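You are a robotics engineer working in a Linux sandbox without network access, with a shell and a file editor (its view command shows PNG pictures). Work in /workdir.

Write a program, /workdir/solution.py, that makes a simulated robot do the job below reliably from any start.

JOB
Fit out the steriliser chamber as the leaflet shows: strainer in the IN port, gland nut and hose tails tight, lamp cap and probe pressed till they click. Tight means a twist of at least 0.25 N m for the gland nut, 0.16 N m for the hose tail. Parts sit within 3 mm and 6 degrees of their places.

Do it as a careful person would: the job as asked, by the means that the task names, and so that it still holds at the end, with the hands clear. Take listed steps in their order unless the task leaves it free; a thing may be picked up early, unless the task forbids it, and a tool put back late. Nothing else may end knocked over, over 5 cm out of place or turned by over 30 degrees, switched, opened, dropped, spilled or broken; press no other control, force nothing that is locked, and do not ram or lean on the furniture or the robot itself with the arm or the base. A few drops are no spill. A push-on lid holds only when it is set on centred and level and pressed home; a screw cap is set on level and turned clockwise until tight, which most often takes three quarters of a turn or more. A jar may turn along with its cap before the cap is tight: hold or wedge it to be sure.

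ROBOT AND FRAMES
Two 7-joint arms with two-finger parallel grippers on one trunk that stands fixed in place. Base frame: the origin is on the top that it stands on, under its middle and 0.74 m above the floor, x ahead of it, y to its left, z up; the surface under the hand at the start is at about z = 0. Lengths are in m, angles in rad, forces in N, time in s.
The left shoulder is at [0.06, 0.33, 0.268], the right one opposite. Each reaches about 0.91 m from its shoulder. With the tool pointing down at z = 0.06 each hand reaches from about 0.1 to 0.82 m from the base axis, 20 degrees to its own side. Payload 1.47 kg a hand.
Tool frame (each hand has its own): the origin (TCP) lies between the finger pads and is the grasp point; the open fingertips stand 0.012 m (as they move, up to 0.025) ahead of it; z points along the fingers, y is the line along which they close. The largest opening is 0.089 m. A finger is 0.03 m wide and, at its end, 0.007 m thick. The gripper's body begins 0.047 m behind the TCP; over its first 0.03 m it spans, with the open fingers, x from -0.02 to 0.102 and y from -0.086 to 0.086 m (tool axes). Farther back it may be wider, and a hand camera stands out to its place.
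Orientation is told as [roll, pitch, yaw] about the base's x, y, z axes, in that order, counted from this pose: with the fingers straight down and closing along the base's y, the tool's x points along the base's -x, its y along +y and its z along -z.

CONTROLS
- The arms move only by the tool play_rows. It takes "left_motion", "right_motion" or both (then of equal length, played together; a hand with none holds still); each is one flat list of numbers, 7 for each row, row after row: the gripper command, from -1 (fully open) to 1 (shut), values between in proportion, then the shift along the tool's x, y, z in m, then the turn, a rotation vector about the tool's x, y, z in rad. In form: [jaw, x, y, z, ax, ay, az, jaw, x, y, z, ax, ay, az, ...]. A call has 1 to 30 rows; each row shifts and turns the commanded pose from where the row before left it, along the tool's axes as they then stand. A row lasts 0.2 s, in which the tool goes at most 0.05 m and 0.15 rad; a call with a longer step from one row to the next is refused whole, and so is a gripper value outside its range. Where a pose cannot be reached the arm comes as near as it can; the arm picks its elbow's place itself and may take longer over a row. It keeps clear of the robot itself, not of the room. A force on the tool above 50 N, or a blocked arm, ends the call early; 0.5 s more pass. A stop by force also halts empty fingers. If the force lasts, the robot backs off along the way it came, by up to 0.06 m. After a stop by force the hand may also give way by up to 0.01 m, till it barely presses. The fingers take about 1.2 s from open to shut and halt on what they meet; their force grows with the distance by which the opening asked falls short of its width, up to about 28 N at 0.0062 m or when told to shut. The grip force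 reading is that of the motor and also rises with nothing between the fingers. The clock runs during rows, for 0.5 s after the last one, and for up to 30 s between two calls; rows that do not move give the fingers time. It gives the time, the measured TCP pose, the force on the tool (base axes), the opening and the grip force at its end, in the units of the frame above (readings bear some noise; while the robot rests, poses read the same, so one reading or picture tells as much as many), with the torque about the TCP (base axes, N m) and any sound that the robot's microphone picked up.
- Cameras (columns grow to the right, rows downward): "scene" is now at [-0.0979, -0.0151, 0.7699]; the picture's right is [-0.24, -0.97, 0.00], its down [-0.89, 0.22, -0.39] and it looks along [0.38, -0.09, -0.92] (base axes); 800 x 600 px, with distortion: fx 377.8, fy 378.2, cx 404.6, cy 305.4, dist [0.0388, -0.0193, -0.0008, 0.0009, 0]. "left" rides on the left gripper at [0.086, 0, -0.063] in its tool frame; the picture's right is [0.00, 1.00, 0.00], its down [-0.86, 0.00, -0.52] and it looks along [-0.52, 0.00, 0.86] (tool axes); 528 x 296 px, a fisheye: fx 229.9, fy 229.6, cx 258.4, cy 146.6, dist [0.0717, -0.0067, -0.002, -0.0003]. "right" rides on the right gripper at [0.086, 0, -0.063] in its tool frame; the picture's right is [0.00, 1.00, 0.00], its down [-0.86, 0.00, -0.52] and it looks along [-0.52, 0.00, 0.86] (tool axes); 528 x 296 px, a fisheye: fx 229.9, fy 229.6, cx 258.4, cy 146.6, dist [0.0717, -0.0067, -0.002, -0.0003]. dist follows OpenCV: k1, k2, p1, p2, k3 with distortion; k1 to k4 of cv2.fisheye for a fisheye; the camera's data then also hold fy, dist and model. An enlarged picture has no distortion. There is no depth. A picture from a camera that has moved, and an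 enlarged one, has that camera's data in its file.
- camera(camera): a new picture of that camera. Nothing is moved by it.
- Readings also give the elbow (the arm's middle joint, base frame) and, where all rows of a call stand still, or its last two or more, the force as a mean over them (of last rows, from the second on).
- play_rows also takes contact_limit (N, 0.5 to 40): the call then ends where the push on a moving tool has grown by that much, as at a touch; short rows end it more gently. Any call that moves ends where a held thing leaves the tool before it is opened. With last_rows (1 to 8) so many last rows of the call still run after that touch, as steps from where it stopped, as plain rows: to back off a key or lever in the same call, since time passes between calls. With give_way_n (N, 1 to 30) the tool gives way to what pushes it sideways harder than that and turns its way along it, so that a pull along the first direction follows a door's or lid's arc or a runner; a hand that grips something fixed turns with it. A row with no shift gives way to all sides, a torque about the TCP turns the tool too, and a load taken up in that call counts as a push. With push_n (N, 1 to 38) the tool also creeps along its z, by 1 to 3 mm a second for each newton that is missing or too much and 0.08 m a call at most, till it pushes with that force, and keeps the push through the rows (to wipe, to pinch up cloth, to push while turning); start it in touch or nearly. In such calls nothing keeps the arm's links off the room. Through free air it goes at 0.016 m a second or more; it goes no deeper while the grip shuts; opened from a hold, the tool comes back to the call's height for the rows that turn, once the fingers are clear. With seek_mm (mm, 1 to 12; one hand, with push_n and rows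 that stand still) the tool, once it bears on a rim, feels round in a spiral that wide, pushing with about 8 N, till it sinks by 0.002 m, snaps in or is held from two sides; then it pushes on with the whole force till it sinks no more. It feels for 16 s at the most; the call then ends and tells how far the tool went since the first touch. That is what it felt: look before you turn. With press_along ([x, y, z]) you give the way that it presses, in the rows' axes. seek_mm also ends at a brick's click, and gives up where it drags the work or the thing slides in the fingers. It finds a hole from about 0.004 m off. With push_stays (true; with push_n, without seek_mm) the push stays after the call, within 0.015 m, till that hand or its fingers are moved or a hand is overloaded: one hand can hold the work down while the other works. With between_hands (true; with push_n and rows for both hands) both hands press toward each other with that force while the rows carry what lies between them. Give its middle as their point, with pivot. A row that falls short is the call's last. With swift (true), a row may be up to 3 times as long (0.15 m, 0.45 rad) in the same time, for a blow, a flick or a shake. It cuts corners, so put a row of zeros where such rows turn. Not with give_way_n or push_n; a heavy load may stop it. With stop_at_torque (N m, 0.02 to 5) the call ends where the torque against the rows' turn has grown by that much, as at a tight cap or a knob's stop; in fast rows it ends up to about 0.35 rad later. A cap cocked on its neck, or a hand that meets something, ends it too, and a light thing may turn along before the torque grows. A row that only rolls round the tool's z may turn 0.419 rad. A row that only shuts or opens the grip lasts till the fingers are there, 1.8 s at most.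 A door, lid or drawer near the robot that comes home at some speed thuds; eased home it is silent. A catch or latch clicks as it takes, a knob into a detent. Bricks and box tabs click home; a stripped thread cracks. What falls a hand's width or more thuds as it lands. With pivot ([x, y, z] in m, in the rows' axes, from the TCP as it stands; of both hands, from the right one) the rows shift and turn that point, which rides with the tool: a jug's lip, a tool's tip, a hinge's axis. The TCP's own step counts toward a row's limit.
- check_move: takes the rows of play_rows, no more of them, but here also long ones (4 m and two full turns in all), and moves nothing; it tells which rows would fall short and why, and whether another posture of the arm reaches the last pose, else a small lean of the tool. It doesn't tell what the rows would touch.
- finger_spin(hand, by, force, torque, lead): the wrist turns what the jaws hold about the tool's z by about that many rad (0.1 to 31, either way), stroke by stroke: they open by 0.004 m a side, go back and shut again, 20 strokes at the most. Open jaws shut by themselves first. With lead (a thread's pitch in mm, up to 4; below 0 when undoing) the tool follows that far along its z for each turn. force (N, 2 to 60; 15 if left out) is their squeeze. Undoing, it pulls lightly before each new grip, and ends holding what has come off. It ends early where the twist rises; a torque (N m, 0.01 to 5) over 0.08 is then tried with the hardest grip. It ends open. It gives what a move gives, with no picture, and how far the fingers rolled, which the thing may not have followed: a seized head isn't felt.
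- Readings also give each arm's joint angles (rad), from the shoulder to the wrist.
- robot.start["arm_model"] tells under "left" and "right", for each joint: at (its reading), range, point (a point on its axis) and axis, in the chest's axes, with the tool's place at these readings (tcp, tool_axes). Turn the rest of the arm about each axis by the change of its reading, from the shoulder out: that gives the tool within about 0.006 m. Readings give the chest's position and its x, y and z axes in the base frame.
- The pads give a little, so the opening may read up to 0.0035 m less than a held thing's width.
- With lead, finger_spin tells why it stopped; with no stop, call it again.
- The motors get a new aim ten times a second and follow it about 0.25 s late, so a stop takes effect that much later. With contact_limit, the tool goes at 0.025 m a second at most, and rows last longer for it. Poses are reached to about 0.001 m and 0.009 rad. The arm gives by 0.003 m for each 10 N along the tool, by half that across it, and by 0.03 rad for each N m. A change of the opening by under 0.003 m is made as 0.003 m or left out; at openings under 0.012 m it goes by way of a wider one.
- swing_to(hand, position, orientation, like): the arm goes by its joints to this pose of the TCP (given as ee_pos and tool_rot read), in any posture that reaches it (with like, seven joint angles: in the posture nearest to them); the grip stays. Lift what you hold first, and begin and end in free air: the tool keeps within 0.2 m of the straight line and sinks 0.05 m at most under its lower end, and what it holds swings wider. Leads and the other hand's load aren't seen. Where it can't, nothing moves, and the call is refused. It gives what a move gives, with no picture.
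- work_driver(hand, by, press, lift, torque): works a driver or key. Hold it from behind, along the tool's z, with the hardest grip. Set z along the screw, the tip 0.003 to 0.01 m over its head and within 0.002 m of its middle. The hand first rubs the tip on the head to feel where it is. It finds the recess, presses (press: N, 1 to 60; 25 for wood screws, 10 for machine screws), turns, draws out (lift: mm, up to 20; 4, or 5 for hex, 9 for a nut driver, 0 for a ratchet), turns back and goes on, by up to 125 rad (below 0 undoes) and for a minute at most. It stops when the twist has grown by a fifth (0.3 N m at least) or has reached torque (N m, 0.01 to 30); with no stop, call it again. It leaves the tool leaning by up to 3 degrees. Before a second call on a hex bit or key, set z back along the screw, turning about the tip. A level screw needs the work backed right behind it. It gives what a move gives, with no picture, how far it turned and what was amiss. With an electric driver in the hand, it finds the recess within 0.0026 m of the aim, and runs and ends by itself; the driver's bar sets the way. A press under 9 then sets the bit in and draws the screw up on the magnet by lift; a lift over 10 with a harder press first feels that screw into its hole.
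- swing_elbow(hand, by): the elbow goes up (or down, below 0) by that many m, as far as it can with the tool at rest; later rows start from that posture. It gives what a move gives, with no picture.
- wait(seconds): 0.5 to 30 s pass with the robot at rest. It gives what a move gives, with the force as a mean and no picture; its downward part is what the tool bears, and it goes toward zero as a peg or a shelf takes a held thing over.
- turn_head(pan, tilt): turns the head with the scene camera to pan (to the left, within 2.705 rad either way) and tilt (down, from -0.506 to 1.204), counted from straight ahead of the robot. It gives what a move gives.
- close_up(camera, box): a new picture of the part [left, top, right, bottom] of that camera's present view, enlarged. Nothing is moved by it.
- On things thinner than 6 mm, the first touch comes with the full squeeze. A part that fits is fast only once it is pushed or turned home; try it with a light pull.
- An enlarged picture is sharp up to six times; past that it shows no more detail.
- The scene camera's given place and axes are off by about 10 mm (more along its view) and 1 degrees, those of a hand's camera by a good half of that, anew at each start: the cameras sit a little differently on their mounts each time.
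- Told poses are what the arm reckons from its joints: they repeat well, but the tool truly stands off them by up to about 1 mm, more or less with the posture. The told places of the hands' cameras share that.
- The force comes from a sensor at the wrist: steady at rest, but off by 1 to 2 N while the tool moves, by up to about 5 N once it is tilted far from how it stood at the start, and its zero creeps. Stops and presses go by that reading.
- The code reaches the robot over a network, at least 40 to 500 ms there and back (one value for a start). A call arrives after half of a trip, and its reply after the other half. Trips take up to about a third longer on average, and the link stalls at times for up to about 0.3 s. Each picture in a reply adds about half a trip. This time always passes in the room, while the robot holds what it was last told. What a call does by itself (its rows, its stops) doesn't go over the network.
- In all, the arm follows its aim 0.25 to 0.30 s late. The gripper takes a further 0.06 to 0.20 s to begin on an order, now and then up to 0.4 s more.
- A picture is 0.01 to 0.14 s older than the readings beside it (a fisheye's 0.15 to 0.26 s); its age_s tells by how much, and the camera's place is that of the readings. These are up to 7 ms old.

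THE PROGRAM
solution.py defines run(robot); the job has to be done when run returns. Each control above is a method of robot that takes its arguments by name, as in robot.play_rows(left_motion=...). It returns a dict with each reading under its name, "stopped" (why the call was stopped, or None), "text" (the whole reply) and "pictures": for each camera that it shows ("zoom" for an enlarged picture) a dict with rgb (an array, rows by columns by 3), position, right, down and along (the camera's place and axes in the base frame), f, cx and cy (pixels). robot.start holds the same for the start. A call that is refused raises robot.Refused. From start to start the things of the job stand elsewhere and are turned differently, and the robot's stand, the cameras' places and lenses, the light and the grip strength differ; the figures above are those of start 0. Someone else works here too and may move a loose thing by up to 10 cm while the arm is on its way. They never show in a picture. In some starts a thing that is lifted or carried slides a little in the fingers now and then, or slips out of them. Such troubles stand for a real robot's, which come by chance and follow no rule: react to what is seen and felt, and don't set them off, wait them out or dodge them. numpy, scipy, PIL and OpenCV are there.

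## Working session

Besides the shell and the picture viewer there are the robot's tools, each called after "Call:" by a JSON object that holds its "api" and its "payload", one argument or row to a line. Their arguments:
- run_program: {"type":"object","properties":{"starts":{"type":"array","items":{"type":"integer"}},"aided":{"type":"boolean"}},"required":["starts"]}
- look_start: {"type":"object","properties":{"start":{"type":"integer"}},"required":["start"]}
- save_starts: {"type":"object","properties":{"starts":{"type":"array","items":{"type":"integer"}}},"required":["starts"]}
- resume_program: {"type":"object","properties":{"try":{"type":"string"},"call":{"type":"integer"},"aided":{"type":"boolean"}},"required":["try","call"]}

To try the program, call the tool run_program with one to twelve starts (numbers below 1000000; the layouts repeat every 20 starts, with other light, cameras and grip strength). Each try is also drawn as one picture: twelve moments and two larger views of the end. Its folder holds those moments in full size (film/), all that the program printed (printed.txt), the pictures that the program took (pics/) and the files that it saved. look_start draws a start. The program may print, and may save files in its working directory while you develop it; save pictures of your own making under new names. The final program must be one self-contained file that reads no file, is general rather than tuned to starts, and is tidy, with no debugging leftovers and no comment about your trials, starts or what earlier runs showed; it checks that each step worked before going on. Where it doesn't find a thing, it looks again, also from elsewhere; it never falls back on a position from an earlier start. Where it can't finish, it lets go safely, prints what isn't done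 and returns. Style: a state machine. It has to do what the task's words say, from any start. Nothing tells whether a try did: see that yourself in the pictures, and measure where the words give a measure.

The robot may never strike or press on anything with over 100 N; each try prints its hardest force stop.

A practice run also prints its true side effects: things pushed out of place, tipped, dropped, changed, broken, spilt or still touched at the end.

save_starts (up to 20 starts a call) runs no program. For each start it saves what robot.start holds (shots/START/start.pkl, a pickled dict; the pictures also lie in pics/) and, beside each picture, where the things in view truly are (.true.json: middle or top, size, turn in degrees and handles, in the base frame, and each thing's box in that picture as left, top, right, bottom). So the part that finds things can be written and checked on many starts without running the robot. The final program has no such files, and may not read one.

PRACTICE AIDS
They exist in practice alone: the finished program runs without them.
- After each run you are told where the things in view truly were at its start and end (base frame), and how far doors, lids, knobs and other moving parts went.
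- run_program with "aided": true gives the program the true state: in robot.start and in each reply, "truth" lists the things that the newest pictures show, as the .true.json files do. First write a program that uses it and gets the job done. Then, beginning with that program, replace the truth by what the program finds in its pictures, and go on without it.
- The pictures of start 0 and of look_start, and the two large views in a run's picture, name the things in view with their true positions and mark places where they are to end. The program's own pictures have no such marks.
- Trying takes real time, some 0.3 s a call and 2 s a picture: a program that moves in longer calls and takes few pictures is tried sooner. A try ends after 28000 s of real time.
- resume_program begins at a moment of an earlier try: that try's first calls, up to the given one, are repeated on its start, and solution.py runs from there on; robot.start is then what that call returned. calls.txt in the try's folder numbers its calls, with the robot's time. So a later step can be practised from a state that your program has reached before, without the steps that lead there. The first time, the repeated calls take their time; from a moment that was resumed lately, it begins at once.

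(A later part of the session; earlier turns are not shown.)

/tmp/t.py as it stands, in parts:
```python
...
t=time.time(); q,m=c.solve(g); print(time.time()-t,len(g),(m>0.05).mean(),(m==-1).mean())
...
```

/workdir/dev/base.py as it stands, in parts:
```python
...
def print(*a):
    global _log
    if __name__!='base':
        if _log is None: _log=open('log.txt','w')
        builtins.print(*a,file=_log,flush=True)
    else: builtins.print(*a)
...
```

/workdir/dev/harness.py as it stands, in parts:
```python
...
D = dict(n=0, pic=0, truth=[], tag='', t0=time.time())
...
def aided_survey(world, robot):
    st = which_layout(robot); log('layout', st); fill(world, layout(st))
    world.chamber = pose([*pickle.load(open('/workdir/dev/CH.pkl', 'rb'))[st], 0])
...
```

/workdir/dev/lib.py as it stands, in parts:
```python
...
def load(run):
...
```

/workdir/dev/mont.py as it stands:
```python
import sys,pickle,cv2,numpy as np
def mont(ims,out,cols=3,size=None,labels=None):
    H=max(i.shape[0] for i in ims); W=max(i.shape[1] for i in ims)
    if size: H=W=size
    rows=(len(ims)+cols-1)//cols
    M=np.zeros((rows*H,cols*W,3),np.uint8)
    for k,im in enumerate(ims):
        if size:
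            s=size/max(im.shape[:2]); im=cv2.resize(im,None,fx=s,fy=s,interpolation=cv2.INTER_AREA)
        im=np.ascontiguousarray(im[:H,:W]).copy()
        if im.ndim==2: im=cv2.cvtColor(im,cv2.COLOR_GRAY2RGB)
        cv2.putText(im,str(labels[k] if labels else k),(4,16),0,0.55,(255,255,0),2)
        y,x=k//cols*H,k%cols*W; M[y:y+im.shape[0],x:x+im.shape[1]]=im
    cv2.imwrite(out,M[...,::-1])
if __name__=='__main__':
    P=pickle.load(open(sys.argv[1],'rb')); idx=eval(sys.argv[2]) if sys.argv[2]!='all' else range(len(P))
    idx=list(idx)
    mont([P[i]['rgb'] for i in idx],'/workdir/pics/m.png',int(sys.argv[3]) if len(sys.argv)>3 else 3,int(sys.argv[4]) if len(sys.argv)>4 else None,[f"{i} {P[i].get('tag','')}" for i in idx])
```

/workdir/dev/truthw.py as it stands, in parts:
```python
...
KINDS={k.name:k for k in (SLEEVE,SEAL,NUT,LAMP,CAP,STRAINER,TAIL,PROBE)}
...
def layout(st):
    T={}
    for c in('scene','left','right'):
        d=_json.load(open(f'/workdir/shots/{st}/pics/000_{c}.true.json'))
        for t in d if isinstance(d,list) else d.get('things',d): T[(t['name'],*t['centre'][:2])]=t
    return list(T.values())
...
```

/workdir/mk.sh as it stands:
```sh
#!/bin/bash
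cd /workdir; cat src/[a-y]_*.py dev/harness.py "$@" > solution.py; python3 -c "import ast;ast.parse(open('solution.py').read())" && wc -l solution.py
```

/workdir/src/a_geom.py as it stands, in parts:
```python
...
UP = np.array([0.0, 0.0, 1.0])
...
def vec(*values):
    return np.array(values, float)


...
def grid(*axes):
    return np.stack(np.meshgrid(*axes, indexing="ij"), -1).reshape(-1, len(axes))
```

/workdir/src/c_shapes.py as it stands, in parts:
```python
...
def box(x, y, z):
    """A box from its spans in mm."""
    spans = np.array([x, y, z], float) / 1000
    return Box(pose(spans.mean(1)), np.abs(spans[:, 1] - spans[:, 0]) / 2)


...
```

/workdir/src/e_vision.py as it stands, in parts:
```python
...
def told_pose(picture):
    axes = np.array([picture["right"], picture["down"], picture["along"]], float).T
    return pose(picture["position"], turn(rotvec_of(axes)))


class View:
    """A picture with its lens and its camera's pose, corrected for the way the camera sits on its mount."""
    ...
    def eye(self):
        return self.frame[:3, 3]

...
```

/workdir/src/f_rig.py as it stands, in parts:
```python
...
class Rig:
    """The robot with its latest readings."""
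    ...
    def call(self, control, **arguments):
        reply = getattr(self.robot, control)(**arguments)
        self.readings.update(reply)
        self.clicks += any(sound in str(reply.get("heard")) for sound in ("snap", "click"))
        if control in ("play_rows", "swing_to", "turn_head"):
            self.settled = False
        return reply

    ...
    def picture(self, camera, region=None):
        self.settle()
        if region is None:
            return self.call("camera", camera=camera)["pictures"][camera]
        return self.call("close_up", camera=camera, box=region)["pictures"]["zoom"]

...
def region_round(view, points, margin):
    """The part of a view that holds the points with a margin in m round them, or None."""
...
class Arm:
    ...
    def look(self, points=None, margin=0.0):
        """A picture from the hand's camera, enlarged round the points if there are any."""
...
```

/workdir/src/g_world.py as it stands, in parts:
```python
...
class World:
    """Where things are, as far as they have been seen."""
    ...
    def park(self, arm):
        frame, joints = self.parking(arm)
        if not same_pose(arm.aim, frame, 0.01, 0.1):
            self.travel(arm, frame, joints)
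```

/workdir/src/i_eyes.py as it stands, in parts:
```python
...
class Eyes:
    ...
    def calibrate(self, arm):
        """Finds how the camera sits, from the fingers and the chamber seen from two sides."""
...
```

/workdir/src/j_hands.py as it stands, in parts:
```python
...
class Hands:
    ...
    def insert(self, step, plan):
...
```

```bash
cd /workdir && cat dev/lib.py dev/truthw.py dev/show.py lg.sh lg2.sh dev/e8.py dev/t5.py; ls runs | head -60; ls runs/010_start* | head -40
```

```text
import glob,sys,os,pickle,time
_src=''.join(open(f).read() for f in sorted(glob.glob('/workdir/src/[a-y]_*.py')))
exec(compile(_src,'SRC','exec'),globals())
sys.path.insert(0,'/workdir/dev')
from mont import mont
np.set_printoptions(precision=4,suppress=True,linewidth=200)
def overlay(view,items,k=1.0,crop=None,gamma=1.0,spacing=0.0015):
    im=(255*(view.rgb/255.)**gamma).astype(np.uint8); o=np.zeros(2)
    if crop is not None:
        c=[int(max(0,x)) for x in crop]; im=im[c[1]:c[3],c[0]:c[2]]; o=np.array(c[:2])
    im=cv2.resize(im,None,fx=k,fy=k,interpolation=cv2.INTER_CUBIC)
    for n,(solids,frame) in enumerate(items):
        ol=Outline(view,solids,inverse(view.frame)@frame,spacing)
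        for u in (ol.pixels-o+0.5)*k-0.5: cv2.circle(im,(int(u[0]*16),int(u[1]*16)),10,[(255,0,255),(0,255,0),(255,255,0)][n%3],-1,cv2.LINE_AA,4)
    return im
def rpy2R(r): return Rotation.from_euler('xyz',r).as_matrix()@FINGERS_DOWN
def sharp(view,solids,frame,spacing=0.001):
    ol=Outline(view,solids,inverse(view.frame)@frame,spacing)
    if len(ol.points)<2: return 0,0
    t=sample(view.tensor(),ol.pixels[None])[0]; al=(t[:,1:]*ol.doubled).sum(1)
    return (np.maximum(t[:,0]+al,0)**0.25*np.clip(al/(t[:,0]+1),0,1)).sum(),len(t)
def scan(build,D,keys,sight,span=1.5,step=0.25,verbose=True):
    # sight: list of (view, frame); build(D)-> solids
    for k in keys:
        base=build(D); mod=build({**D,k:D[k]+0.3})
        sig=lambda s: np.r_[s.frame.ravel(),s.half,*( [s.outside.ravel(),s.bore.ravel()] if isinstance(s,Round) else [])]
        idx=[i for i,(a,b) in enumerate(zip(base,mod)) if np.abs(sig(a)-sig(b)).max()>1e-7]
        vals=D[k]+np.arange(-span,span+1e-6,step); sc=[]
        for v in vals:
            S=build({**D,k:v}); tot=n=0
            for view,F in sight:
                old=view.blockers; view.blockers=old+placed([s for i,s in enumerate(S) if i not in idx],F)
                a,b=sharp(view,[S[i] for i in idx],F); tot+=a; n+=b; view.blockers=old
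            sc.append(tot/max(n,1))
        sc=np.array(sc); i=sc.argmax(); best=vals[i]
        if 0<i<len(sc)-1: best+=step*0.5*(sc[i-1]-sc[i+1])/(sc[i-1]-2*sc[i]+sc[i+1])
        if verbose: print(k,round(D[k],2),'->',round(best,2),'contrast',round(sc.max()/np.median(sc),3),flush=True)
        D[k]=round(float(best),2)
    return D
exec(open('/workdir/dev/truthw.py').read(),globals())
def load(run):
    out=[]
    with open(f'/workdir/runs/{run}/pics.pkl','rb') as f:
        while True:
            try: p=pickle.load(f)
            except EOFError: break
            if isinstance(p,list): return p
            p['rgb']=cv2.imdecode(p.pop('jpg'),1); out.append(p)
    return out
def view_of(p,correction=None):
    c=p.get('correction') if correction is None else correction
    c=np.eye(4) if c is None else c
    if p['cam']=='scene': return View(p,told_pose(p),c)
    h=p['cam']; tool=pose(p['state'][h+'_ee_pos'],(told_pose(p)@inverse(CAMERA_MOUNT))[:3,:3])
    v=View(p,tool@CAMERA_MOUNT,c); v.tool=tool; w=p['state'][h+'_grip_width']
    v.blockers=placed(finger_solids(w)+hand_solids(w)[:4],v.tool)
    return v
def recal(P):
    SP=vec(.02,.02,.2,.005,.005,.008,.01,.01,.01)
    for h in HANDS:
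        cal=[p for p in P if p['cam']==h and 'calibrate' in p['tag']]; rest=[p for p in P if p['cam']==h and 'calibrate' not in p['tag']]
        if not rest: continue
        c=rest[0]['correction']; ch=rest[0]['chamber']; x=np.r_[ch[:2,3],0,c[:3,3],rotvec_of(c[:3,:3])]; pr=np.r_[x[:3],np.zeros(6)]; S=[]
        for k,p in enumerate(cal):
            v=view_of(p,c); w=p['state'][h+'_grip_width']
            if k%2: v.blockers=v.blockers[6:]; S.append((v,finger_solids(w),lambda x:inverse(CAMERA_MOUNT@nudge(x[3:]))))
            else: S.append((v,CHAMBER,lambda x,t=v.told:inverse(t@nudge(x[3:]))@standing(x)))
        x,s=refine(S,x,SP,[0.003,0.002,0.001,0.0008],prior=pr)
        for p in rest: p['correction']=nudge(x[3:]); p['chamber']=standing(x)
    return P
def crop_overlay(v,kind,F,k=2,extra=0.012,spacing=0.002):
    pts=axis_points(kind,F); u=v.project(pts).mean(0); r=(kind.height/2+extra)*v.focal[0]/length(pts.mean(0)-v.eye)
    return overlay(v,[(kind.solids,F)],400/(2*r),[u[0]-r,u[1]-r,u[0]+r,u[1]+r],0.6,spacing)
import json as _json
KINDS={k.name:k for k in (SLEEVE,SEAL,NUT,LAMP,CAP,STRAINER,TAIL,PROBE)}
def truth_frame(t):
    k=KINDS[t['name']]; c=vec(*t['centre']); yaw=math.radians(t['yaw']); tilt=math.radians(t['tilt'])
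    if k is PROBE:
        axis=vec(-math.cos(yaw)*math.sin(tilt),-math.sin(yaw)*math.sin(tilt),abs(math.cos(tilt)))
    else: axis=vec(math.cos(yaw)*math.sin(tilt),math.sin(yaw)*math.sin(tilt),math.cos(tilt))
    if t['tilt']>80 and t['tilt']<100 and c[2]<0.03: return k.resting([c[0],c[1],0],LEVEL,math.atan2(axis[1],axis[0]))
    if t['tilt']<3 and abs(c[2]-k.height/2)<0.002: return pose(c*[1,1,0])
    return pose(c-axis*k.height/2,about_z(math.atan2(axis[1],axis[0]))@about_y(math.acos(axis[2]))@about_z(np.pi))
def layout(st):
    T={}
    for c in('scene','left','right'):
        d=_json.load(open(f'/workdir/shots/{st}/pics/000_{c}.true.json'))
        for t in d if isinstance(d,list) else d.get('things',d): T[(t['name'],*t['centre'][:2])]=t
    return list(T.values())
def fill(world,T):
    free=list(world.parts)
    for t in T:
        n=t['name']; c=t['centre']; yaw=math.radians(t['yaw'])
        if n in KINDS:
            p=[p for p in free if p.kind.name==n][0]; free.remove(p); p.frame=truth_frame(t)
        elif n=='leaflet': world.scenery+=placed(LEAFLET,standing([c[0],c[1],yaw+np.pi/2]))
        elif n=='lamp block': world.block=standing([c[0],c[1],yaw])
        elif n=='parts box': world.scenery+=placed([box((-75, 75), (-65, 65), (0, 115))],standing([c[0],c[1],yaw]))
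        else: world.scenery+=[lathe([(0,35),(28,35)],at=(c[0]*1e3,c[1]*1e3))]
from lib import *
# show.py cols size run:tagsubstr-or-indices ...
ims=[];labs=[]
for a in sys.argv[3:]:
    r,sel=a.split(':',1); P=load(r)
    idx=eval(sel) if sel[0] in '[r' and sel[:3] in('ran',) or sel[0]=='[' else [i for i,p in enumerate(P) if all(s in p['tag'] for s in sel.split(','))]
    for i in idx: ims.append((255*(P[i]['rgb']/255.)**0.75).astype(np.uint8)); labs.append(f"{r.split('start')[1]}/{i%len(P)} {P[i]['tag'].split(':')[0]} {P[i]['tag'].split('>')[-1][:8]}")
mont(ims,'/workdir/pics/m.png',int(sys.argv[1]),int(sys.argv[2]),labs); print(len(ims))
#!/bin/bash
# lg.sh run from-pattern [n]
sed -n "/$2/,\$p" /workdir/runs/$1/log.txt | grep -v "# pic\|check_move" | sed -e "s/\(left\|right\) joints allow a turn about the tool's z of: \[[^]]*\]//" -e 's/play_ //' -e "s/'contact_limit'/cl/" -e 's/array//g' -e 's/, /,/g' -e 's/  */ /g' | cut -c1-${4:-300} | head -${3:-60}
#!/bin/bash
# terse: only selected lines between patterns
sed -n "/$2/,/$3/p" /workdir/runs/$1/log.txt | grep -v "# pic\|check_move\|^window\|swing" | sed -e "s/\(left\|right\) joints allow a turn about the tool's z of: \[[^]]*\]//" -e 's/play_ //' -e "s/'contact_limit'/cl/" -e 's/array//g' -e 's/, /,/g' -e 's/  */ /g' -e "s/'size': [^]]*],//" -e 's/stopped in row/stop/' -e 's/([lr][a-z]* hand)//' -e 's/(1,\[0.0,0.0,0.0\],\[0.0,0.0,0.0\])/grip/' -e 's/,\[-\?0.0,-\?0.0,-\?0.0\])/)/' | cut -c1-${4:-230}
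def find_plate(p):
    xs=np.arange(0.1,0.6,0.002); ys=np.arange(-0.5,0.4,0.002); X,Y=np.meshgrid(xs,ys,indexing='ij')
    uv=project(p,np.c_[X.ravel(),Y.ravel(),np.full(X.size,0.01)]).reshape(X.shape+(2,)).astype(np.float32)
    im=cv2.remap(p['rgb'],uv[...,0],uv[...,1],cv2.INTER_LINEAR).astype(np.float32).min(2)
    k=np.zeros((68+16,115+16),np.float32)-1; k[8:-8,8:-8]=0; k/=-k.sum(); k2=np.zeros_like(k); k2[8:-8,8:-8]=1; k2[14:-14,14:-14]=0; k+=k2/k2.sum()
    s=cv2.filter2D(im,-1,k); i,j=np.unravel_index(s.argmax(),s.shape); return np.array([xs[i]+0.0175,ys[j],0])
def cyl(b,h,p,yaw,pitch=0):
    b.go(h,p,down(yaw,pitch))
def run(robot):
    b=Bot2(robot); b.st=robot.start; sg={'left':1,'right':-1}
    def both(P):
        rows={h:b.rows(h,*P[h],start=b.cmd[h]) for h in P}; n=max(len(r) for r in rows.values())
        for h in P:
            rows[h]+= [[b.jaw[h],0,0,0,0,0,0]]*(n-len(rows[h])); b.cmd[h]=(np.array(P[h][0],float),P[h][1])
        b.call('play_rows',**{h+'_motion':[float(x) for r in rows[h] for x in r] for h in P})
    def box(cam,bx,tag):
        r=b.call('close_up',camera=cam,box=[int(x) for x in bx]); p=b.keep(cam,r['pictures']['zoom'],tag); p['truth']=r.get('truth')
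    both({h:([0.36,0.5*sg[h],0.36],down(0,0.5)) for h in sg})
    for h in sg:
        b.pic(h,'survey'); box(h,[130,100,398,296],'fingers')
    sc=b.pic('scene','survey'); sc['truth']=b.truth
    C=find_plate(sc); print('plate',C)
    def sz(X,rad,tag):
        uv=project(sc,X)[0]; k=rad/np.linalg.norm(np.array(X)-sc['position'])*sc['f']
        if 0<uv[0]<800 and 0<uv[1]<600: box('scene',[max(0,uv[0]-k),max(0,uv[1]-k),min(800,uv[0]+k),min(600,uv[1]+k)],tag)
    sz(C+[0,0,0.03],0.16,'chamber')
    for t in sc['truth']:
        if t['name'] in('hose tail','lamp cap','temperature probe','inlet strainer'): sz(t['centre'],0.06,t['name'])
        if t['name']=='lamp block': sz(np.array(t['centre'])+[0,0,0.03],0.14,t['name'])
    for h in sg:
        b.jaw[h]=1-2*0.03/0.0888
        for k,(yaw,pitch,d) in enumerate([(0,0.5,0.3),(1.3*sg[h],0,0.24)]):
            R=down(yaw,pitch); al=R@np.array([-0.517,0,0.856]); p=C+[0,0,0.05]-al*d-R@[0.086,0,-0.063]
            b.go(h,p,R); b.zoom(h,C+[0,0,0.04],0.13,'cal')
            if k==0: box(h,[200,150,320,296],'fingers'); b.pic(h,'survey')
            b.jaw[h]=1-2*0.01/0.0888
        box(h,[200,150,320,296],'fingers'); b.pic(h,'survey')
        b.go(h,[0.3,0.4*sg[h],0.3],down(1.5*sg[h]))
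    b.go('right',[0.3,-0.4,0.3],down(-1.5,-0.6)); b.pic('right','mast')
    b.save()
from lib import *
P=pickle.load(open('../runs/010_start0/pics.pkl','rb')); cal=pickle.load(open('cal.pkl','rb'))
def leaf(lean,L,w=0.21,x0=-0.0965): 
    R=about_y(lean); return [Box(pose(vec(x0,0,0)+R@vec(0.002,0,L/2),R),vec(0.002,w,L/2))]
F=standing([0.536,-0.012,0])
V=[View(P[4])]+[View(P[i],nudge(cal[0,P[i]['cam']][3:])) for i in(0,2,22)]
x,s=refine([(V[0],CHAMBER,lambda x:inverse(V[0].told@nudge(x))@standing([0.32,-0.07,0]))],np.zeros(6),vec(.01,.01,.015,.017,.017,.017),[0.012,0.006,0.003,0.002]); print(x,s); V[0].frame=V[0].told@nudge(x)
B=[box((-75,75),(-65,65),(0,115))]; FB=standing([0.58,-0.53,np.radians(-96)])
K=[box((-100,100),(-28,28),(0,28))]; FK=standing([0.327,0.16,np.radians(-81)])
mont([overlay(v,[(leaf(0.47,0.297),F),(B,FB),(K,FK)],1.3 if i else 1.4,None if i else (130,40,630,340),spacing=0.012) for i,v in enumerate(V)],'../pics/m.png',2)
002_start0
003_start0
004_start0
005_start0
006_start0
006_start20
006_start40
006_start60
007_start0
008_start0
009_start0
010_start0
010_start1
010_start2
010_start3
010_start4
010_start5
010_start6
010_start7
010_start8
010_start9
011_start0
012_start0
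012_start1
012_start2
012_start3
013_start0
013_start1
013_start3
013_start5
013_start6
013_start7
014_start0
014_start1
014_start10
014_start11
014_start12
014_start2
014_start3
014_start5
014_start6
014_start7
014_start8
014_start9
015_start2
016_start2
017_start2
018_start2
019_start2
020_start3
runs/010_start0:
calls.txt
film
film.png
log.txt
pics
pics.pkl
printed.txt
solution.py

runs/010_start1:
film
film.png
pics
printed.txt
solution.py

runs/010_start2:
calls.txt
film
film.png
log.txt
pics
pics.pkl
printed.txt
solution.py

runs/010_start3:
calls.txt
film
film.png
log.txt
pics
pics.pkl
printed.txt
solution.py

runs/010_start4:
calls.txt
film
```

View /workdir/start0/pics/000_scene.png

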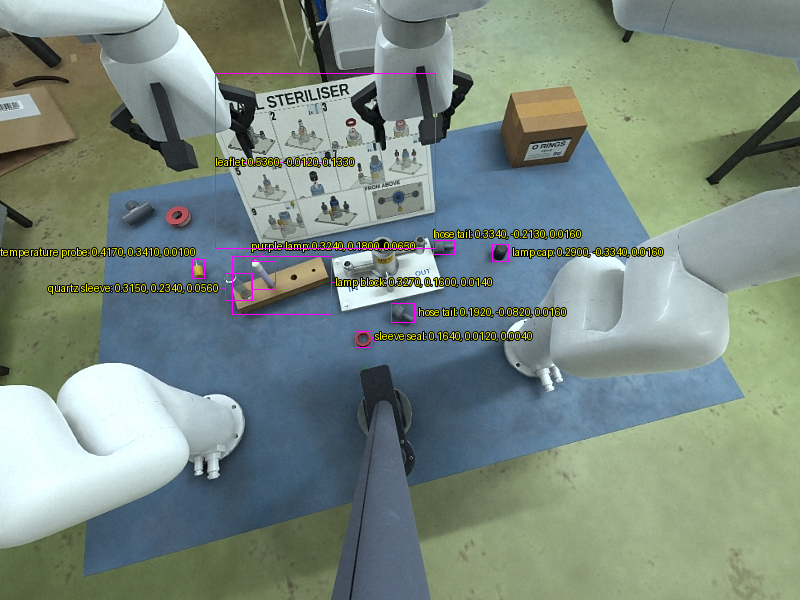

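```bash
cd /workdir && grep -h "LOCATE" runs/013_start*/log.txt runs/014_start*/log.txt | sed -e 's/array//g' -e 's/  */ /g' | awk '{print}' | sort -k2,3 | cut -c8-110 | awk 'NR%2==0' | head -50
```

```text
gland nut [0.56 0.58] [ 249.6 -166.8 11. ] err (([ 0.6, -0.8, 0. ]), -81.0, 0) bearing 0.0
gland nut [0.59 0.6 ] [ 369.4 -321.5 11. ] err (([-0.6, -0.5, 0. ]), -150.0, 0) bearing 0.0
gland nut [0.62 0.58] [ 183.4 -460.4 11. ] err (([ 0.4, -2.4, 0. ]), 147.0, 0) bearing 0.0
hose tail [0.14 0.12] [ 46.6 -137.3 15.7] err (([-13.4, 0.7, 0.7]), -63.0, 90) bearing -57.5
hose tail [0.15 0.12] [ 49.4 -140.5 15.7] err (([-10.6, -2.5, 0.7]), -63.0, 90) bearing -58.7
hose tail [0.15 0.16] [ 328.4 -227.7 15.7] err (([-13.6, 8.3, -0.3]), 175.0, 90) bearing -166.6
hose tail [0.16 0.12] [ 46.6 -137.1 15.7] err (([-13.4, 0.9, 0.7]), -63.0, 90) bearing -57.0
hose tail [0.17 0.19] [ 364. -425.5 15.7] err (([11. , -3.5, 0.7]), -125.0, 90) bearing -130.9
hose tail [0.18 0.19] [ 377.5 -405.6 15.7] err (([ 8.5, -7.6, -0.3]), -125.0, 90) bearing -132.9
hose tail [0.2 0.18] [ 345.1 -228.4 15.7] err (([ 0.1, 7.6, -0.3]), -4.0, 90) bearing -7.9
hose tail [0.2 0.2] [ 355.8 -228.3 15.7] err (([-1.2, 7.7, 0.7]), -4.0, 90) bearing -7.6
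hose tail [0.21 0.18] [ 380.5 -402.7 15.7] err (([11.5, -5.7, -0.3]), -125.0, 90) bearing -132.2
hose tail [0.33 0.24] [ 78.4 -84.8 15.7] err (([-0.6, 1.2, -0.3]), -119.0, 90) bearing -118.9
hose tail [0.38 0.42] [ 270.7 -257.8 15.7] err (([-0.3, -0.8, -0.3]), -173.0, 90) bearing -172.9
hose tail [0.45 0.35] [ 401.6 -325.6 15.7] err (([-0.4, -1.6, -0.3]), -119.0, 90) bearing -118.9
hose tail [0.46 0.32] [ 306.5 -252. 15.7] err (([ 1.5, -3. , -0.3]), -58.0, 90) bearing -57.6
hose tail [0.47 0.36] [ 401.9 -138.4 23. ] err (([ 1.9, -1.4, 0. ]), 98.0, 0) bearing 0.0
hose tail [0.49 0.31] [ 407.3 -203.8 15.7] err (([ 1.3, -1.8, -0.3]), -78.0, 90) bearing -78.8
hose tail [0.5 0.38] [ 440.4 -461.1 23. ] err (([ 0.4, -1.1, 0. ]), 76.0, 0) bearing 0.0
hose tail [0.51 0.42] [ 210.8 -333. 15.7] err (([-1.2, -1. , -0.3]), -39.0, 90) bearing -39.7
inlet strainer [0.48 0.74] [321.8 393.4 16. ] err (([ 1.8, -0.6, 0. ]), 119.0, 0) bearing 0.0
inlet strainer [0.54 0.77] [218.8 118.5 16. ] err (([-0.2, -2.5, 0. ]), 71.0, 0) bearing 0.0
inlet strainer [0.55 0.68] [216.7 129. 16. ] err (([0.7, 2. , 0. ]), 122.0, 0) bearing 0.0
lamp cap [0.44 0.7 ] [ 170.9 -518.5 16. ] err (([-1.1, -0.5, 0. ]), -30.0, 0) bearing 0.0
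lamp cap [0.48 0.63] [ 119.2 -429.8 16. ] err (([1.2, 0.2, 0. ]), 34.0, 0) bearing 0.0
lamp cap [0.49 0.7 ] [ 262. -478. 15.5] err (([ 2. , -1. , -0.5]), 160.0, 0) bearing 0.0
lamp cap [0.51 0.7 ] [ 261.8 -480.3 15.5] err (([ 0.8, -0.3, -0.5]), 11.0, 0) bearing 0.0
purple lamp [0.56 0.45] [324.6 179.6 65. ] err (([ 0.6, -0.4, 0. ]), -81.0, 0) bearing 0.0
purple lamp [0.66 0.51] [355.3 256.2 65. ] err (([-3.7, 2.2, 0. ]), -107.0, 0) bearing 0.0
purple lamp [0.72 0.49] [225.2 143.1 65. ] err (([0.2, 0.1, 0. ]), -55.0, 0) bearing 0.0
quartz sleeve [0.51 0.53] [315.1 234.1 56. ] err (([0.1, 0.1, 0. ]), -81.0, 0) bearing 0.0
quartz sleeve [0.57 0.66] [417.4 251.4 56. ] err (([ 0.4, -1.6, 0. ]), -115.0, 0) bearing 0.0
sleeve seal [0.09 0.03] [180.8 24.4 4. ] err (([16.8, 12.4, 0. ]), -90.0, 0) bearing 0.0
sleeve seal [0.1 0.04] [180.8 22.7 4. ] err (([16.8, 10.7, 0. ]), -90.0, 0) bearing 0.0
sleeve seal [0.1 0.04] [214.6 -49. 4. ] err (([17.6, 4. , 0. ]), -15.0, 0) bearing 0.0
sleeve seal [0.55 0.7 ] [ 173.2 -288.7 4. ] err (([ 1.2, -0.7, 0. ]), -62.0, 0) bearing 0.0
sleeve seal [0.57 0.7 ] [164.8 11.8 4. ] err (([ 0.8, -0.2, 0. ]), -90.0, 0) bearing 0.0
sleeve seal [0.67 0.73] [198.6 -51.3 4. ] err (([-0.4, 1.7, 0. ]), -15.0, 0) bearing 0.0
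temperature probe [0.06 0.01] [332.4 251.6 9.5] err (([ 93.4, 238.6, -10.5]), -79.0, 90) bearing 72.1
temperature probe [0.07 0.03] [203.2 -1.8 9.5] err (([-14.8, -11.8, -0.5]), 10.0, 90) bearing -144.3
temperature probe [0.07 0.03] [203.9 -5.4 9.5] err (([-14.1, -15.4, -0.5]), 10.0, 90) bearing -154.5
temperature probe [0.19 0.13] [212.6 181.5 9.5] err (([ 2.6, 15.5, 0.5]), 114.0, 90) bearing -41.5
temperature probe [0.2 0.13] [210.9 184.3 9.5] err (([ 2.9, 15.3, -0.5]), 113.0, 90) bearing -42.4
temperature probe [0.21 0.13] [213.1 181.1 9.5] err (([ 3.1, 15.1, -0.5]), 114.0, 90) bearing -41.5
temperature probe [0.42 0.52] [218.2 11.8 9.5] err (([ 0.2, 1.8, -0.5]), 10.0, 90) bearing -170.3
temperature probe [0.46 0.55] [217.8 11.8 9.5] err (([-0.2, 1.8, -0.5]), 10.0, 90) bearing -169.6
temperature probe [0.48 0.65] [153.9 34.2 9.5] err (([ 0.9, -0.8, -0.5]), -173.0, 90) bearing 7.2
```

```bash
cd /workdir && ./lg2.sh 013_start0 "MEASURE gland" "CHECKPOINT done gland" 200 | tail -42 | cut -c1-200; python3 - <<'E'
import sys; sys.path.insert(0,'dev')
from lib import *
P=load('010_start0')
for p in P[:8]: print(p['cam'],p['tag'],p['rgb'].shape,round(p['f']),np.round(p['position'],3))
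E
```

```text
 # 425 636.1 r grip p [359.7,-236.0,80.5] [0.002,-0.552,3.072] F [0.7,0.3,-0.7] T [-0.03,0.13,0.03] w 0.0653 0.0 
 # 426 637.3 r (2,[-26.2,0.0,-42.6]) p [360.0,-236.0,131.3] [0.0,-0.548,3.072] F [0.6,0.2,-0.5] T [-0.02,0.11,0.02] w 0.0653 0.1 
PLAN hose tail left tilt 1.02 cost 2.0 fits False take [188.5 -85.3 31.5] put [ 404.7 -355.9 27.8]
 # 428 643.7 l grip p [239.0,642.5,368.2] [0.0,0.002,-2.091] F [0.8,-0.3,0.3] T [0.04,0.1,0.02] w 0.0515 0.0 
PLAN hose tail left tilt 1.02 cost 1.9 fits False take [188.5 -85.3 31.5] put [ 404.7 -355.9 27.8]
PLAN hose tail left tilt 1.02 cost 1.8 fits False take [188.5 -85.3 31.5] put [ 404.7 -355.9 27.8]
PLAN hose tail left tilt 1.02 cost 1.8 fits False take [188.5 -85.3 31.5] put [ 404.7 -355.9 27.8]
PLAN hose tail left tilt 1.02 cost 1.8 fits False take [188.5 -85.3 31.5] put [ 404.7 -355.9 27.8]
PLAN hose tail left tilt 1.02 cost 1.8 fits False take [188.5 -85.3 31.5] put [ 404.7 -355.9 27.8]
PLAN hose tail left tilt 1.02 cost 1.8 fits False take [188.5 -85.3 31.5] put [ 404.7 -355.9 27.8]
FAILED ):
 File "solution.py",line 1490,in run
 try: fit(world,hands,eyes,planner,i)
 ~~~^^^^^^^^^^^^^^^^^^^^^^^^^^^^^^^^
 File "solution.py",line 1452,in fit
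 plan = bring(world,hands,planner,i); arm = plan.arm; step = STEPS[i]; part = arm.part; kind = part.kind
 ^^^^^^^^
AttributeError: 'NoneType' object has no attribute 'arm'

 # 447 675.6 l grip p [295.7,78.3,287.2] [0.004,-0.009,1.817] F [0.6,-0.6,0.1] T [0.09,0.09,0.01] w 0.0648 0.0 
 # 448 676.8 l (2,[-0.4,0.2,-50.0]) p [295.5,78.8,337.2] [0.004,-0.009,1.817] F [0.8,-0.4,0.0] T [0.07,0.12,0.02] w 0.0648 0.0 
 # 449 678.0 r (2,[0.0,0.0,-50.0]) p [238.9,-641.6,367.9] [-0.004,0.002,2.094] F [0.4,0.4,-0.3] T [-0.04,0.07,0.01] w 0.0653 0.1 
PLAN temperature probe right tilt -0.72 cost 2.2 fits True take [398.5 338.1 29.9] put [251.9 -54.7 81.2]
 # 451 685.6 r grip p [239.1,-641.7,368.2] [-0.002,0.002,2.094] F [0.3,0.7,-0.1] T [-0.08,0.05,0.0] w 0.0392 0.1 
PLAN temperature probe right tilt -0.72 cost 2.0 fits True take [398.5 338.1 29.9] put [251.9 -54.7 81.2]
PLAN temperature probe right tilt -0.72 cost 2.0 fits True take [398.5 338.1 29.9] put [251.9 -54.7 81.2]
PLAN temperature probe right tilt -0.72 cost 2.0 fits True take [398.5 338.1 29.9] put [251.9 -54.7 81.2]
PLAN temperature probe right tilt -0.72 cost 2.0 fits True take [398.5 338.1 29.9] put [251.9 -54.7 81.2]
PLAN temperature probe right tilt -0.72 cost 2.0 fits True take [398.5 338.1 29.9] put [251.9 -54.7 81.2]
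PLAN temperature probe right tilt -0.72 cost 2.0 fits True take [398.5 338.1 29.9] put [251.9 -54.7 81.2]
FAILED ):
 File "solution.py",line 1490,in run
 try: fit(world,hands,eyes,planner,i)
 ~~~^^^^^^^^^^^^^^^^^^^^^^^^^^^^^^^^
 File "solution.py",line 1452,in fit
 plan = bring(world,hands,planner,i); arm = plan.arm; step = STEPS[i]; part = arm.part; kind = part.kind
 ^^^^^^^^
AttributeError: 'NoneType' object has no attribute 'arm'

 # 476 720.4 l (2,[0.0,0.0,-50.0]) p [239.9,642.4,368.2] [0.002,0.0,-2.093] F [0.9,-0.4,0.1] T [0.08,0.12,0.01] w 0.0648 0.0 
 # 477 722.7 r grip p [398.0,338.0,369.5] [0.004,0.852,-2.983] F [0.3,1.2,0.8] T [-0.11,0.11,-0.12] w 0.0653 0.0 
 # 478 724.0 r (2,[37.6,-0.0,-33.0]) p [398.7,337.0,411.0] [-0.005,0.852,-2.988] F [0.3,1.4,1.0] T [-0.14,0.13,-0.15] w 0.0653 0.0 right hand out of reach,approached as far as the arm can: row 2 (row 
left survey (296, 528, 3) 230 [0.314 0.499 0.457]
left fingers (528, 528, 3) 358 [0.314 0.499 0.457]
right survey (296, 528, 3) 230 [ 0.315 -0.502  0.456]
right fingers (528, 528, 3) 358 [ 0.315 -0.502  0.456]
scene survey (600, 800, 3) 378 [-0.098 -0.015  0.77 ]
scene chamber (602, 800, 3) 1620 [-0.098 -0.015  0.77 ]
scene inlet strainer (602, 800, 3) 3868 [-0.098 -0.015  0.77 ]
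scene lamp cap (602, 800, 3) 4567 [-0.098 -0.015  0.77 ]
```

```bash
cd /workdir && grep -n "CHECKPOINT" runs/013_start3/log.txt | head -30; ./lg2.sh 013_start3 "CHECKPOINT in gland" "CHECKPOINT done gland" 170 | grep -v "^turned" | head -34
```

```text
27:CHECKPOINT calibrated 27
51:CHECKPOINT in quartz sleeve in the neck 49
56:CHECKPOINT done quartz sleeve in the neck 53
130:CHECKPOINT in gland nut tight 109
231:CHECKPOINT done gland nut tight 183
295:CHECKPOINT in lamp cap clicked on 223
349:CHECKPOINT in strainer in the IN port 263
354:CHECKPOINT done strainer in the IN port 267
395:CHECKPOINT in hose tail tight on IN 306
496:CHECKPOINT done hose tail tight on IN 380
539:CHECKPOINT in hose tail tight on OUT 421
640:CHECKPOINT done hose tail tight on OUT 495
CHECKPOINT in gland nut tight 109
 # 110 215.1 l (2,[-0.0,-0.0,4.0]) {cl: 5} p [371.3,-70.3,130.1] [0.003,-0.003,2.885] F [0.1,2.8,1.2] T [-0.04,0.11,0.01] w 0.0496 16.9 | stop 2 : TOUCH
FOOT [ 0.1 1. 103.4]
 # 111 218.9 l (14,[-0.0,0.0,0.6],[-0.0,0.0,2.0]) {'stop_at_torque': 0.18} p [369.3,-70.8,129.4] [0.004,0.0,0.876] F [-4.3,2.3,-0.6] T [0.04,0.18,0.04] w 0.0496 16.4 
 # 112 220.7 l grip p [369.3,-70.8,129.4] [0.003,0.0,0.873] F [-0.1,-0.1,-0.3] T [0.02,-0.01,0.0] w 0.058 0.1 
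TRUE {'name': 'gland nut','centre': [0.37,-0.07,0.113],'yaw': 164.0,'tilt': 0,'foot_top_z': [0.102,0.124]}
 # 115 224.2 l (3,[0.0,0.0,0.0],[-0.0,0.0,-1.0]) p [371.3,-71.7,130.4] [-0.001,0.004,1.883] F [-0.1,0.2,-0.3] T [-0.04,-0.01,0.01] w 0.058 0.0 
 # 116 226.3 l grip p [370.9,-71.9,130.3] [-0.002,0.003,1.878] F [0.1,-2.5,-0.1] T [-0.03,0.04,0.01] w 0.05 16.7 
 # 117 231.4 l (21,[-0.0,-0.0,1.0],[-0.0,-0.0,3.0]) {'stop_at_torque': 0.18} p [369.1,-68.0,128.9] [0.005,0.011,-1.117] F [-6.2,7.6,2.5] T [0.11,0.13,0.04] w 0.05 16.0 
 # 118 233.4 l grip p [369.1,-68.0,128.8] [0.005,0.011,-1.117] F [0.0,0.2,-0.4] T [-0.04,0.0,-0.01] w 0.058 0.1 
 # 119 234.6 l grip p [369.1,-68.0,128.8] [0.005,0.011,-1.117] F [0.1,0.2,-0.4] T [-0.04,0.01,-0.01] w 0.058 0.0 
 # 120 236.7 l grip p [369.0,-68.0,128.9] [0.004,0.011,-1.117] F [0.1,0.2,-0.2] T [-0.03,0.03,0.0] w 0.05 17.2 
 # 121 237.9 l grip {'stop_at_torque': 0.18} p [369.0,-68.0,128.9] [0.004,0.011,-1.117] F [0.1,0.2,-0.3] T [-0.03,0.03,0.0] w 0.05 16.6 
 # 122 239.4 l grip p [369.0,-68.0,128.9] [0.005,0.011,-1.117] F [0.2,0.2,-0.4] T [-0.03,0.03,0.0] w 0.058 0.1 
TRUE {'name': 'gland nut','centre': [0.37,-0.07,0.112],'yaw': -8.0,'tilt': 0,'foot_top_z': [0.101,0.123]}
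 # 125 242.5 l grip p [369.0,-68.0,128.9] [0.005,0.011,-1.117] F [0.2,0.1,-0.4] T [-0.03,0.03,0.0] w 0.058 0.2 
 # 126 244.6 l grip p [369.0,-68.0,128.9] [0.004,0.011,-1.117] F [0.0,0.2,-0.2] T [-0.02,0.03,0.0] w 0.05 16.6 
 # 127 245.7 l grip {'stop_at_torque': 0.18} p [369.0,-68.0,128.9] [0.004,0.011,-1.117] F [0.1,0.1,-0.3] T [-0.02,0.04,0.0] w 0.05 16.7 
 # 128 247.2 l grip p [369.0,-68.0,128.9] [0.004,0.011,-1.117] F [0.2,0.2,-0.4] T [-0.04,0.03,-0.01] w 0.058 0.1 
 # 129 248.3 l grip p [369.0,-68.0,128.9] [0.004,0.011,-1.117] F [0.2,0.3,-0.3] T [-0.04,0.03,0.0] w 0.058 0.0 
 # 130 250.6 l grip p [369.0,-68.0,129.0] [0.004,0.011,-1.117] F [0.1,0.3,-0.3] T [-0.05,0.03,0.0] w 0.05 17.0 
 # 131 251.7 l grip {'stop_at_torque': 0.18} p [369.0,-68.0,129.0] [0.004,0.011,-1.117] F [0.1,0.2,-0.2] T [-0.04,0.02,0.0] w 0.05 16.5 
 # 132 253.3 l grip p [369.0,-67.9,128.9] [0.004,0.011,-1.117] F [0.2,0.3,-0.4] T [-0.04,0.03,0.0] w 0.058 0.0 
 # 133 254.4 l grip p [369.1,-67.9,128.9] [0.004,0.011,-1.117] F [0.1,0.3,-0.4] T [-0.05,0.02,0.0] w 0.058 0.1 
 # 134 256.5 l grip p [369.0,-67.9,129.0] [0.004,0.011,-1.117] F [0.0,0.4,-0.3] T [-0.05,0.02,-0.01] w 0.05 15.9 
 # 135 257.6 l grip {'stop_at_torque': 0.18} p [369.0,-67.9,129.0] [0.004,0.011,-1.117] F [0.1,0.4,-0.3] T [-0.06,0.03,0.0] w 0.05 16.1 
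 torque 0.0 [ 0.1 0.3 -0.2] [ 0.004 0.011 -1.117]
 # 137 260.2 l (1,[0.0,0.0,0.0],[-0.0,0.0,0.06]) p [369.2,-67.9,128.9] [0.003,0.012,-1.178] F [-5.3,9.3,2.9] T [0.12,0.15,0.03] w 0.05 17.0 
 torque 0.03 [-5. 9.2 2.9] [ 0.002 0.012 -1.178]
 # 139 262.8 l (1,[0.0,0.0,0.0],[0.0,-0.0,0.06]) p [369.3,-67.9,128.9] [0.0,0.012,-1.239] F [-5.0,9.4,2.9] T [0.1,0.13,0.03] w 0.05 16.6 
 torque 0.03 [-4.8 9.5 3.1] [ 0. 0.012 -1.239]
 # 141 265.4 l (1,[0.0,0.0,0.0],[-0.0,0.0,0.06]) p [369.4,-68.0,128.8] [0.003,0.012,-1.299] F [-3.0,8.3,2.6] T [0.11,0.2,0.04] w 0.05 17.1 
 torque 0.04 [-3. 8.3 2.6] [ 0.003 0.012 -1.299]
 # 143 267.9 l (1,[0.0,0.0,0.0],[0.0,0.0,0.06]) p [369.5,-68.0,128.8] [0.005,0.012,-1.356] F [-3.5,8.8,2.7] T [0.16,0.18,0.04] w 0.05 16.7 
```

```bash
cd /workdir && for s in 0 1 3 5 6 7; do grep -h "MEASURE\|FOOT" runs/013_start$s/log.txt | sed -e 's/array//g' -e 's/  */ /g' -e 's/MEASURE //' | grep -B1 FOOT | grep -v "^--" | cut -c1-170 | awk '/^FOOT/{if(!f){printf "   %s\n",$0};f=1;next}{f=0; sub(/hold.*est-true/,"");printf "%s",$0}' | head -9; done | head -36
```

```text
quartz sleeve in the neck mouth-nominal [-0.2 0. -0.3] foot-mouth [0.2 0.5 4.3] axis [-0. -0.002 1. ]  (([ 0.9, 0.8, -0.1]), 0)   FOOT [-0. 0.7 18.1]
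gland nut tight mouth-nominal [ 0.1 -0.4 0.1] foot-mouth [-0.4 0.3 3.4] axis [ 0.002 -0.003 1. ]  (([ 0.8, -0.4, -0.5]), 0)   FOOT [ -0.3 2. 104.5]
lamp in the sleeve mouth-nominal [-0.2 0.1 -0.1] foot-mouth [0.1 0.2 3.8] axis [0.002 0. 1. ]  (([1. , 0.8, 0.2]), 1)   FOOT [ 0.3 -0.6 21.4]
lamp cap clicked on mouth-nominal [0.3 0.1 0.5] foot-mouth [-1.2 0.1 3.1] axis [0.009 0.003 1. ]  (([0.2, 0.7, 0.1]), 0)   FOOT [ 0.4 -0.4 124.9]
strainer in the IN port mouth-nominal [-0. 0.2 -0.1] foot-mouth [0.2 0.2 4.2] axis [-0.002 0. 1. ]  (([0.2, 0. , 0. ]), 1)   FOOT [ 0.6 0.7 54. ]
quartz sleeve in the neck mouth-nominal [-0.1 0.5 0. ] foot-mouth [ 0.2 -0.2 4.2] axis [0.001 0.005 1. ]  (([-0. , 0.5, 0.3]), 1)   FOOT [ 0.6 -0.6 18.8]
gland nut tight mouth-nominal [ 0.2 -0.6 0.1] foot-mouth [ 0.1 -0.1 3.7] axis [ 0.001 -0. 1. ]  (([ 0.2, 0.1, -0.2]), 0)   FOOT [ 0.2 -0.6 102.8]
lamp in the sleeve mouth-nominal [-0.1 0.4 0.2] foot-mouth [0. 0.1 3.2] axis [-0. -0.002 1. ]  (([-0.2, 0.3, -0.1]), 0)   FOOT [-0.2 -0.6 22.1]
lamp cap clicked on mouth-nominal [0.3 0.2 0.8] foot-mouth [-0.4 -0. 4.8] axis [ 0. -0.001 1. ]  (([-0.2, -0. , 0.1]), 1)   FOOT [ 0. -0.2 120.9]
strainer in the IN port mouth-nominal [ 0.2 -0.2 0.4] foot-mouth [-0.5 0.1 4. ] axis [ 0.002 -0.004 1. ]  (([0.9, 1.7, 0.4]), 0)   FOOT [ 0.4 0.4 37.1]
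hose tail tight on IN mouth-nominal [-0.2 -0.4 -0.1] foot-mouth [-0.4 -0.6 3.9] axis [-0.005 -0.001 1. ]  (([-0.5, -1.2, -0.2]), 0)   FOOT [-0.2 0.7 58. ]
quartz sleeve in the neck mouth-nominal [-0.1 0. -0. ] foot-mouth [0.3 0.2 4.6] axis [-0.003 -0.006 1. ]  (([ 0.4, -0.1, 0.6]), 1)   FOOT [ 0.3 0.2 18.8]
gland nut tight mouth-nominal [-0.1 0. 0.1] foot-mouth [-0.2 0.2 3.9] axis [0.004 0.001 1. ]  (([1. , 0.2, 1. ]), 0)   FOOT [ 0.1 1. 103.4]
lamp cap clicked on mouth-nominal [ 0.2 -0.1 0.6] foot-mouth [-0.4 0.4 3.7] axis [ 0.001 -0.004 1. ]  (([-0.5, 0.5, -0.2]), 0)   FOOT [ 0.6 0.2 124.6]
strainer in the IN port mouth-nominal [0.1 0.4 0.4] foot-mouth [ 0. -0. 3.6] axis [-0.003 -0.002 1. ]  (([ 0.5, -0.4, -0.1]), 2)   FOOT [ 0.4 0.4 36.8]
hose tail tight on IN mouth-nominal [ 0.3 -0.2 0.3] foot-mouth [0.1 0.2 4.5] axis [-0. -0.006 1. ]  (([-0.1, 1. , 0.8]), 0)   FOOT [ 0.2 0.1 58.7]
hose tail tight on OUT mouth-nominal [-0.6 -0.1 -0. ] foot-mouth [-0.1 -0.3 3.9] axis [ 0.001 -0.003 1. ]  (([-0.8, -1.3, 2.8]), 0)   FOOT [-1. 0.2 89.2]
seal over the sleeve mouth-nominal [-0.9 0.7 0. ] foot-mouth [ 0.5 -0.5 4.4] axis [ 0.003 -0.006 1. ]  (([-0.4, 0.9, 4.4]), 0)   FOOT [ -0.1 -0. 117.1]
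gland nut tight mouth-nominal [-0.5 0.1 0.1] foot-mouth [-0.5 -0.2 4. ] axis [0.004 0.001 1. ]  (([-0. , 0.7, 0.1]), 0)   FOOT [ -0.6 -0.3 113. ]
lamp in the sleeve mouth-nominal [-0.5 0.3 0. ] foot-mouth [ 0.3 -0.1 4.1] axis [-0.005 -0. 1. ]  (([-0.5, 0.9, -0.4]), 0)   FOOT [-0.1 -0.2 21.1]
lamp cap clicked on mouth-nominal [-0.3 0.5 0.1] foot-mouth [ 0.4 -1. 4.3] axis [0. 0.001 1. ]  (([-0. , 1.3, -0. ]), 0)   FOOT [ 0.4 0.3 124.1]
strainer in the IN port mouth-nominal [-0.6 0.2 0.3] foot-mouth [0.3 0. 4.3] axis [ 0. -0.001 1. ]  (([-0.4, -0. , 0.6]), 1)   FOOT [ 0.1 0.2 37.8]
hose tail tight on IN mouth-nominal [-0.5 -0.8 -0.1] foot-mouth [ 0.1 -0. 4. ] axis [0.001 0.002 1. ]  (([0.6, 0.9, 1.9]), 1)   FOOT [ 0.7 0.6 56.9]
probe clicked in mouth-nominal [-0.7 0.1 0.4] foot-mouth [-0.1 0.1 4.6] axis [-0.001 -0.005 1. ]  (([-0.2, 0.1, -0.5]), 0)   FOOT [-0.2 0.5 45.9]
quartz sleeve in the neck mouth-nominal [ 0.1 -0. -0.2] foot-mouth [-0.2 1.4 3.5] axis [ 0.007 -0.004 1. ]  (([-0.3, -0. , 0.4]), 1)   FOOT [-0.2 1.2 44.9]
lamp in the sleeve mouth-nominal [-0.1 0.2 -0.1] foot-mouth [ 0. -0.1 4.1] axis [ 0.004 -0.002 1. ]  (([0.6, 0.9, 0.5]), 1)   FOOT [-0.4 -0.2 22.2]
lamp cap clicked on mouth-nominal [-0.1 -0.1 0.3] foot-mouth [-0.4 -0.5 4. ] axis [0.001 0.001 1. ]  (([-0.3, 0.2, -0.2]), 0)   FOOT [ 0.1 0.2 120.3]
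strainer in the IN port mouth-nominal [-0.2 0.1 0. ] foot-mouth [ 0.3 -0.1 3.8] axis [-0. -0.001 1. ]  (([ 0.5, -0.2, -0.1]), 1)   FOOT [ 0.6 -0.1 55.3]
hose tail tight on OUT mouth-nominal [-0.5 -0. -0.1] foot-mouth [-0. 0.1 3.6] axis [-0.003 -0.001 1. ]  (([ 0.8, -0.2, 0.5]), 0)   FOOT [-0.3 -0. 87.6]
gland nut tight mouth-nominal [ 0.1 -0.1 0.2] foot-mouth [-0.1 -0.1 3.6] axis [ 0.001 -0. 1. ]  (([ 0.4, -0. , 0.8]), 0)   FOOT [ -1.5 0.4 103.4]
lamp in the sleeve mouth-nominal [-0.3 0.1 -0.2] foot-mouth [-1. 1.4 4.2] axis [ 0.005 -0.002 1. ]  (([-0.7, -0.5, -0.5]), 1)   FOOT [ 0.3 1.3 20.6]
lamp cap clicked on mouth-nominal [-0. -0.1 0.2] foot-mouth [ 0.6 -0.1 4.7] axis [-0.004 -0.003 1. ]  (([-0.2, -1. , -0.6]), 1)   FOOT [ -1.1 0.1 121.4]
strainer in the IN port mouth-nominal [-0.4 -0. 0.6] foot-mouth [ 0.1 -0.4 4.4] axis [0.001 0.004 1. ]  (([-0.4, -1.2, -0. ]), 2)   FOOT [-0.2 -0.2 55. ]
```

```bash
cd /workdir && python3 - <<'E'
import sys; sys.path.insert(0,'dev')
from lib import *
for s in range(20):
    st=pickle.load(open(f'shots/{s}/start.pkl','rb'))
    T=layout(s); L=[t for t in T if t['name']=='leaflet'][0]
    print(s,st['left_ee_pos'],st['right_ee_pos'],st['head pan, tilt'],np.round(st['pictures']['scene']['position'],3),L['centre'][:2],L['yaw'],len([t for t in T if t['name'] in KINDS]),[ (t['name'][:8],t['centre'][:2]) for t in T if t['name'] not in KINDS and t['name'] not in('leaflet','lamp block')])
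E
```

```text
0 [0.3622, 0.1498, 0.36] [0.3654, -0.1412, 0.3273] [-0.239, 1.171] [-0.098 -0.015  0.77 ] [0.536, -0.012] -90.0 9 []
1 [0.3583, 0.1584, 0.3432] [0.3693, -0.1307, 0.3025] [-0.079, 1.143] [-0.094 -0.005  0.772] [0.598, 0.039] -87.0 9 []
2 [0.4183, 0.1983, 0.3106] [0.3828, -0.0828, 0.356] [-0.002, 1.215] [-0.1   -0.     0.767] [0.469, 0.029] -87.0 9 [('thread t', [0.52, 0.38]), ('pipe tee', [0.558, 0.474])]
3 [0.3503, 0.1751, 0.387] [0.3702, -0.1272, 0.3781] [-0.169, 1.114] [-0.092 -0.012  0.774] [0.614, -0.089] -87.0 9 []
4 [0.3829, 0.0824, 0.3886] [0.3792, -0.2661, 0.3159] [-0.26, 1.089] [-0.092 -0.018  0.775] [0.595, -0.043] -93.0 9 []
5 [0.3875, 0.0576, 0.3259] [0.1286, -0.725, 0.3253] [-0.382, 1.117] [-0.096 -0.026  0.774] [0.555, -0.24] -93.0 9 [('thread t', [0.57, 0.28])]
6 [0.3385, 0.1965, 0.3597] [0.3753, -0.1127, 0.3387] [-0.087, 1.089] [-0.09  -0.006  0.775] [0.557, -0.077] -87.0 9 []
7 [0.3717, 0.1226, 0.3084] [0.3596, -0.1551, 0.3559] [-0.253, 1.098] [-0.092 -0.018  0.775] [0.531, -0.084] -98.0 9 [('thread t', [0.57, 0.38])]
8 [0.3719, 0.1221, 0.3242] [0.3546, -0.1659, 0.3792] [-0.234, 1.084] [-0.091 -0.016  0.776] [0.618, -0.114] -89.0 9 []Traceback (most recent call last):
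  File "<stdin>", line 5, in <module>
IndexError: list index out of range
```

```bash
cd /workdir && cat > dev/x5.py <<'E'
def run(robot):
    rig = Rig(robot); world = World(rig); D['world'] = world; eyes = Eyes(world)
    world.scenery = [box((0, 900), (-700, 600), (0, 150)), box((450, 900), (-500, 400), (0, 275))]
    for arm in rig.arms: world.park(arm)
    rig.call('turn_head', pan=0.0, tilt=1.1); D['tag'] = 'scene'
    p = rig.picture('scene'); v = View(p, told_pose(p), np.eye(4))
    for spot in grid([0.13, 0.43], [-0.47, -0.09, 0.29], [0.0]):
        rig.picture('scene', region_round(v, spot[None], 0.19))
    D['tag'] = 'parked'
    for arm in rig.arms:
        arm.look()
        for x in (0.07, 0.28): arm.look(vec(x, 0.5 * arm.chain.side, 0), 0.15)
    world.scenery = []; aided_survey(world, robot); D['tag'] = 'cal'
    D['tag'] = 'scene'; rig.picture('scene', region_round(v, world.chamber[None, :3, 3] + UP * 0.04, 0.14)); D['tag'] = 'cal'
    for arm in rig.arms:
        eyes.calibrate(arm); world.park(arm)
    D['tag'] = 'end'
    for arm in rig.arms: arm.look()
E
./mk.sh dev/x5.py
```

```text
1500 solution.py
```

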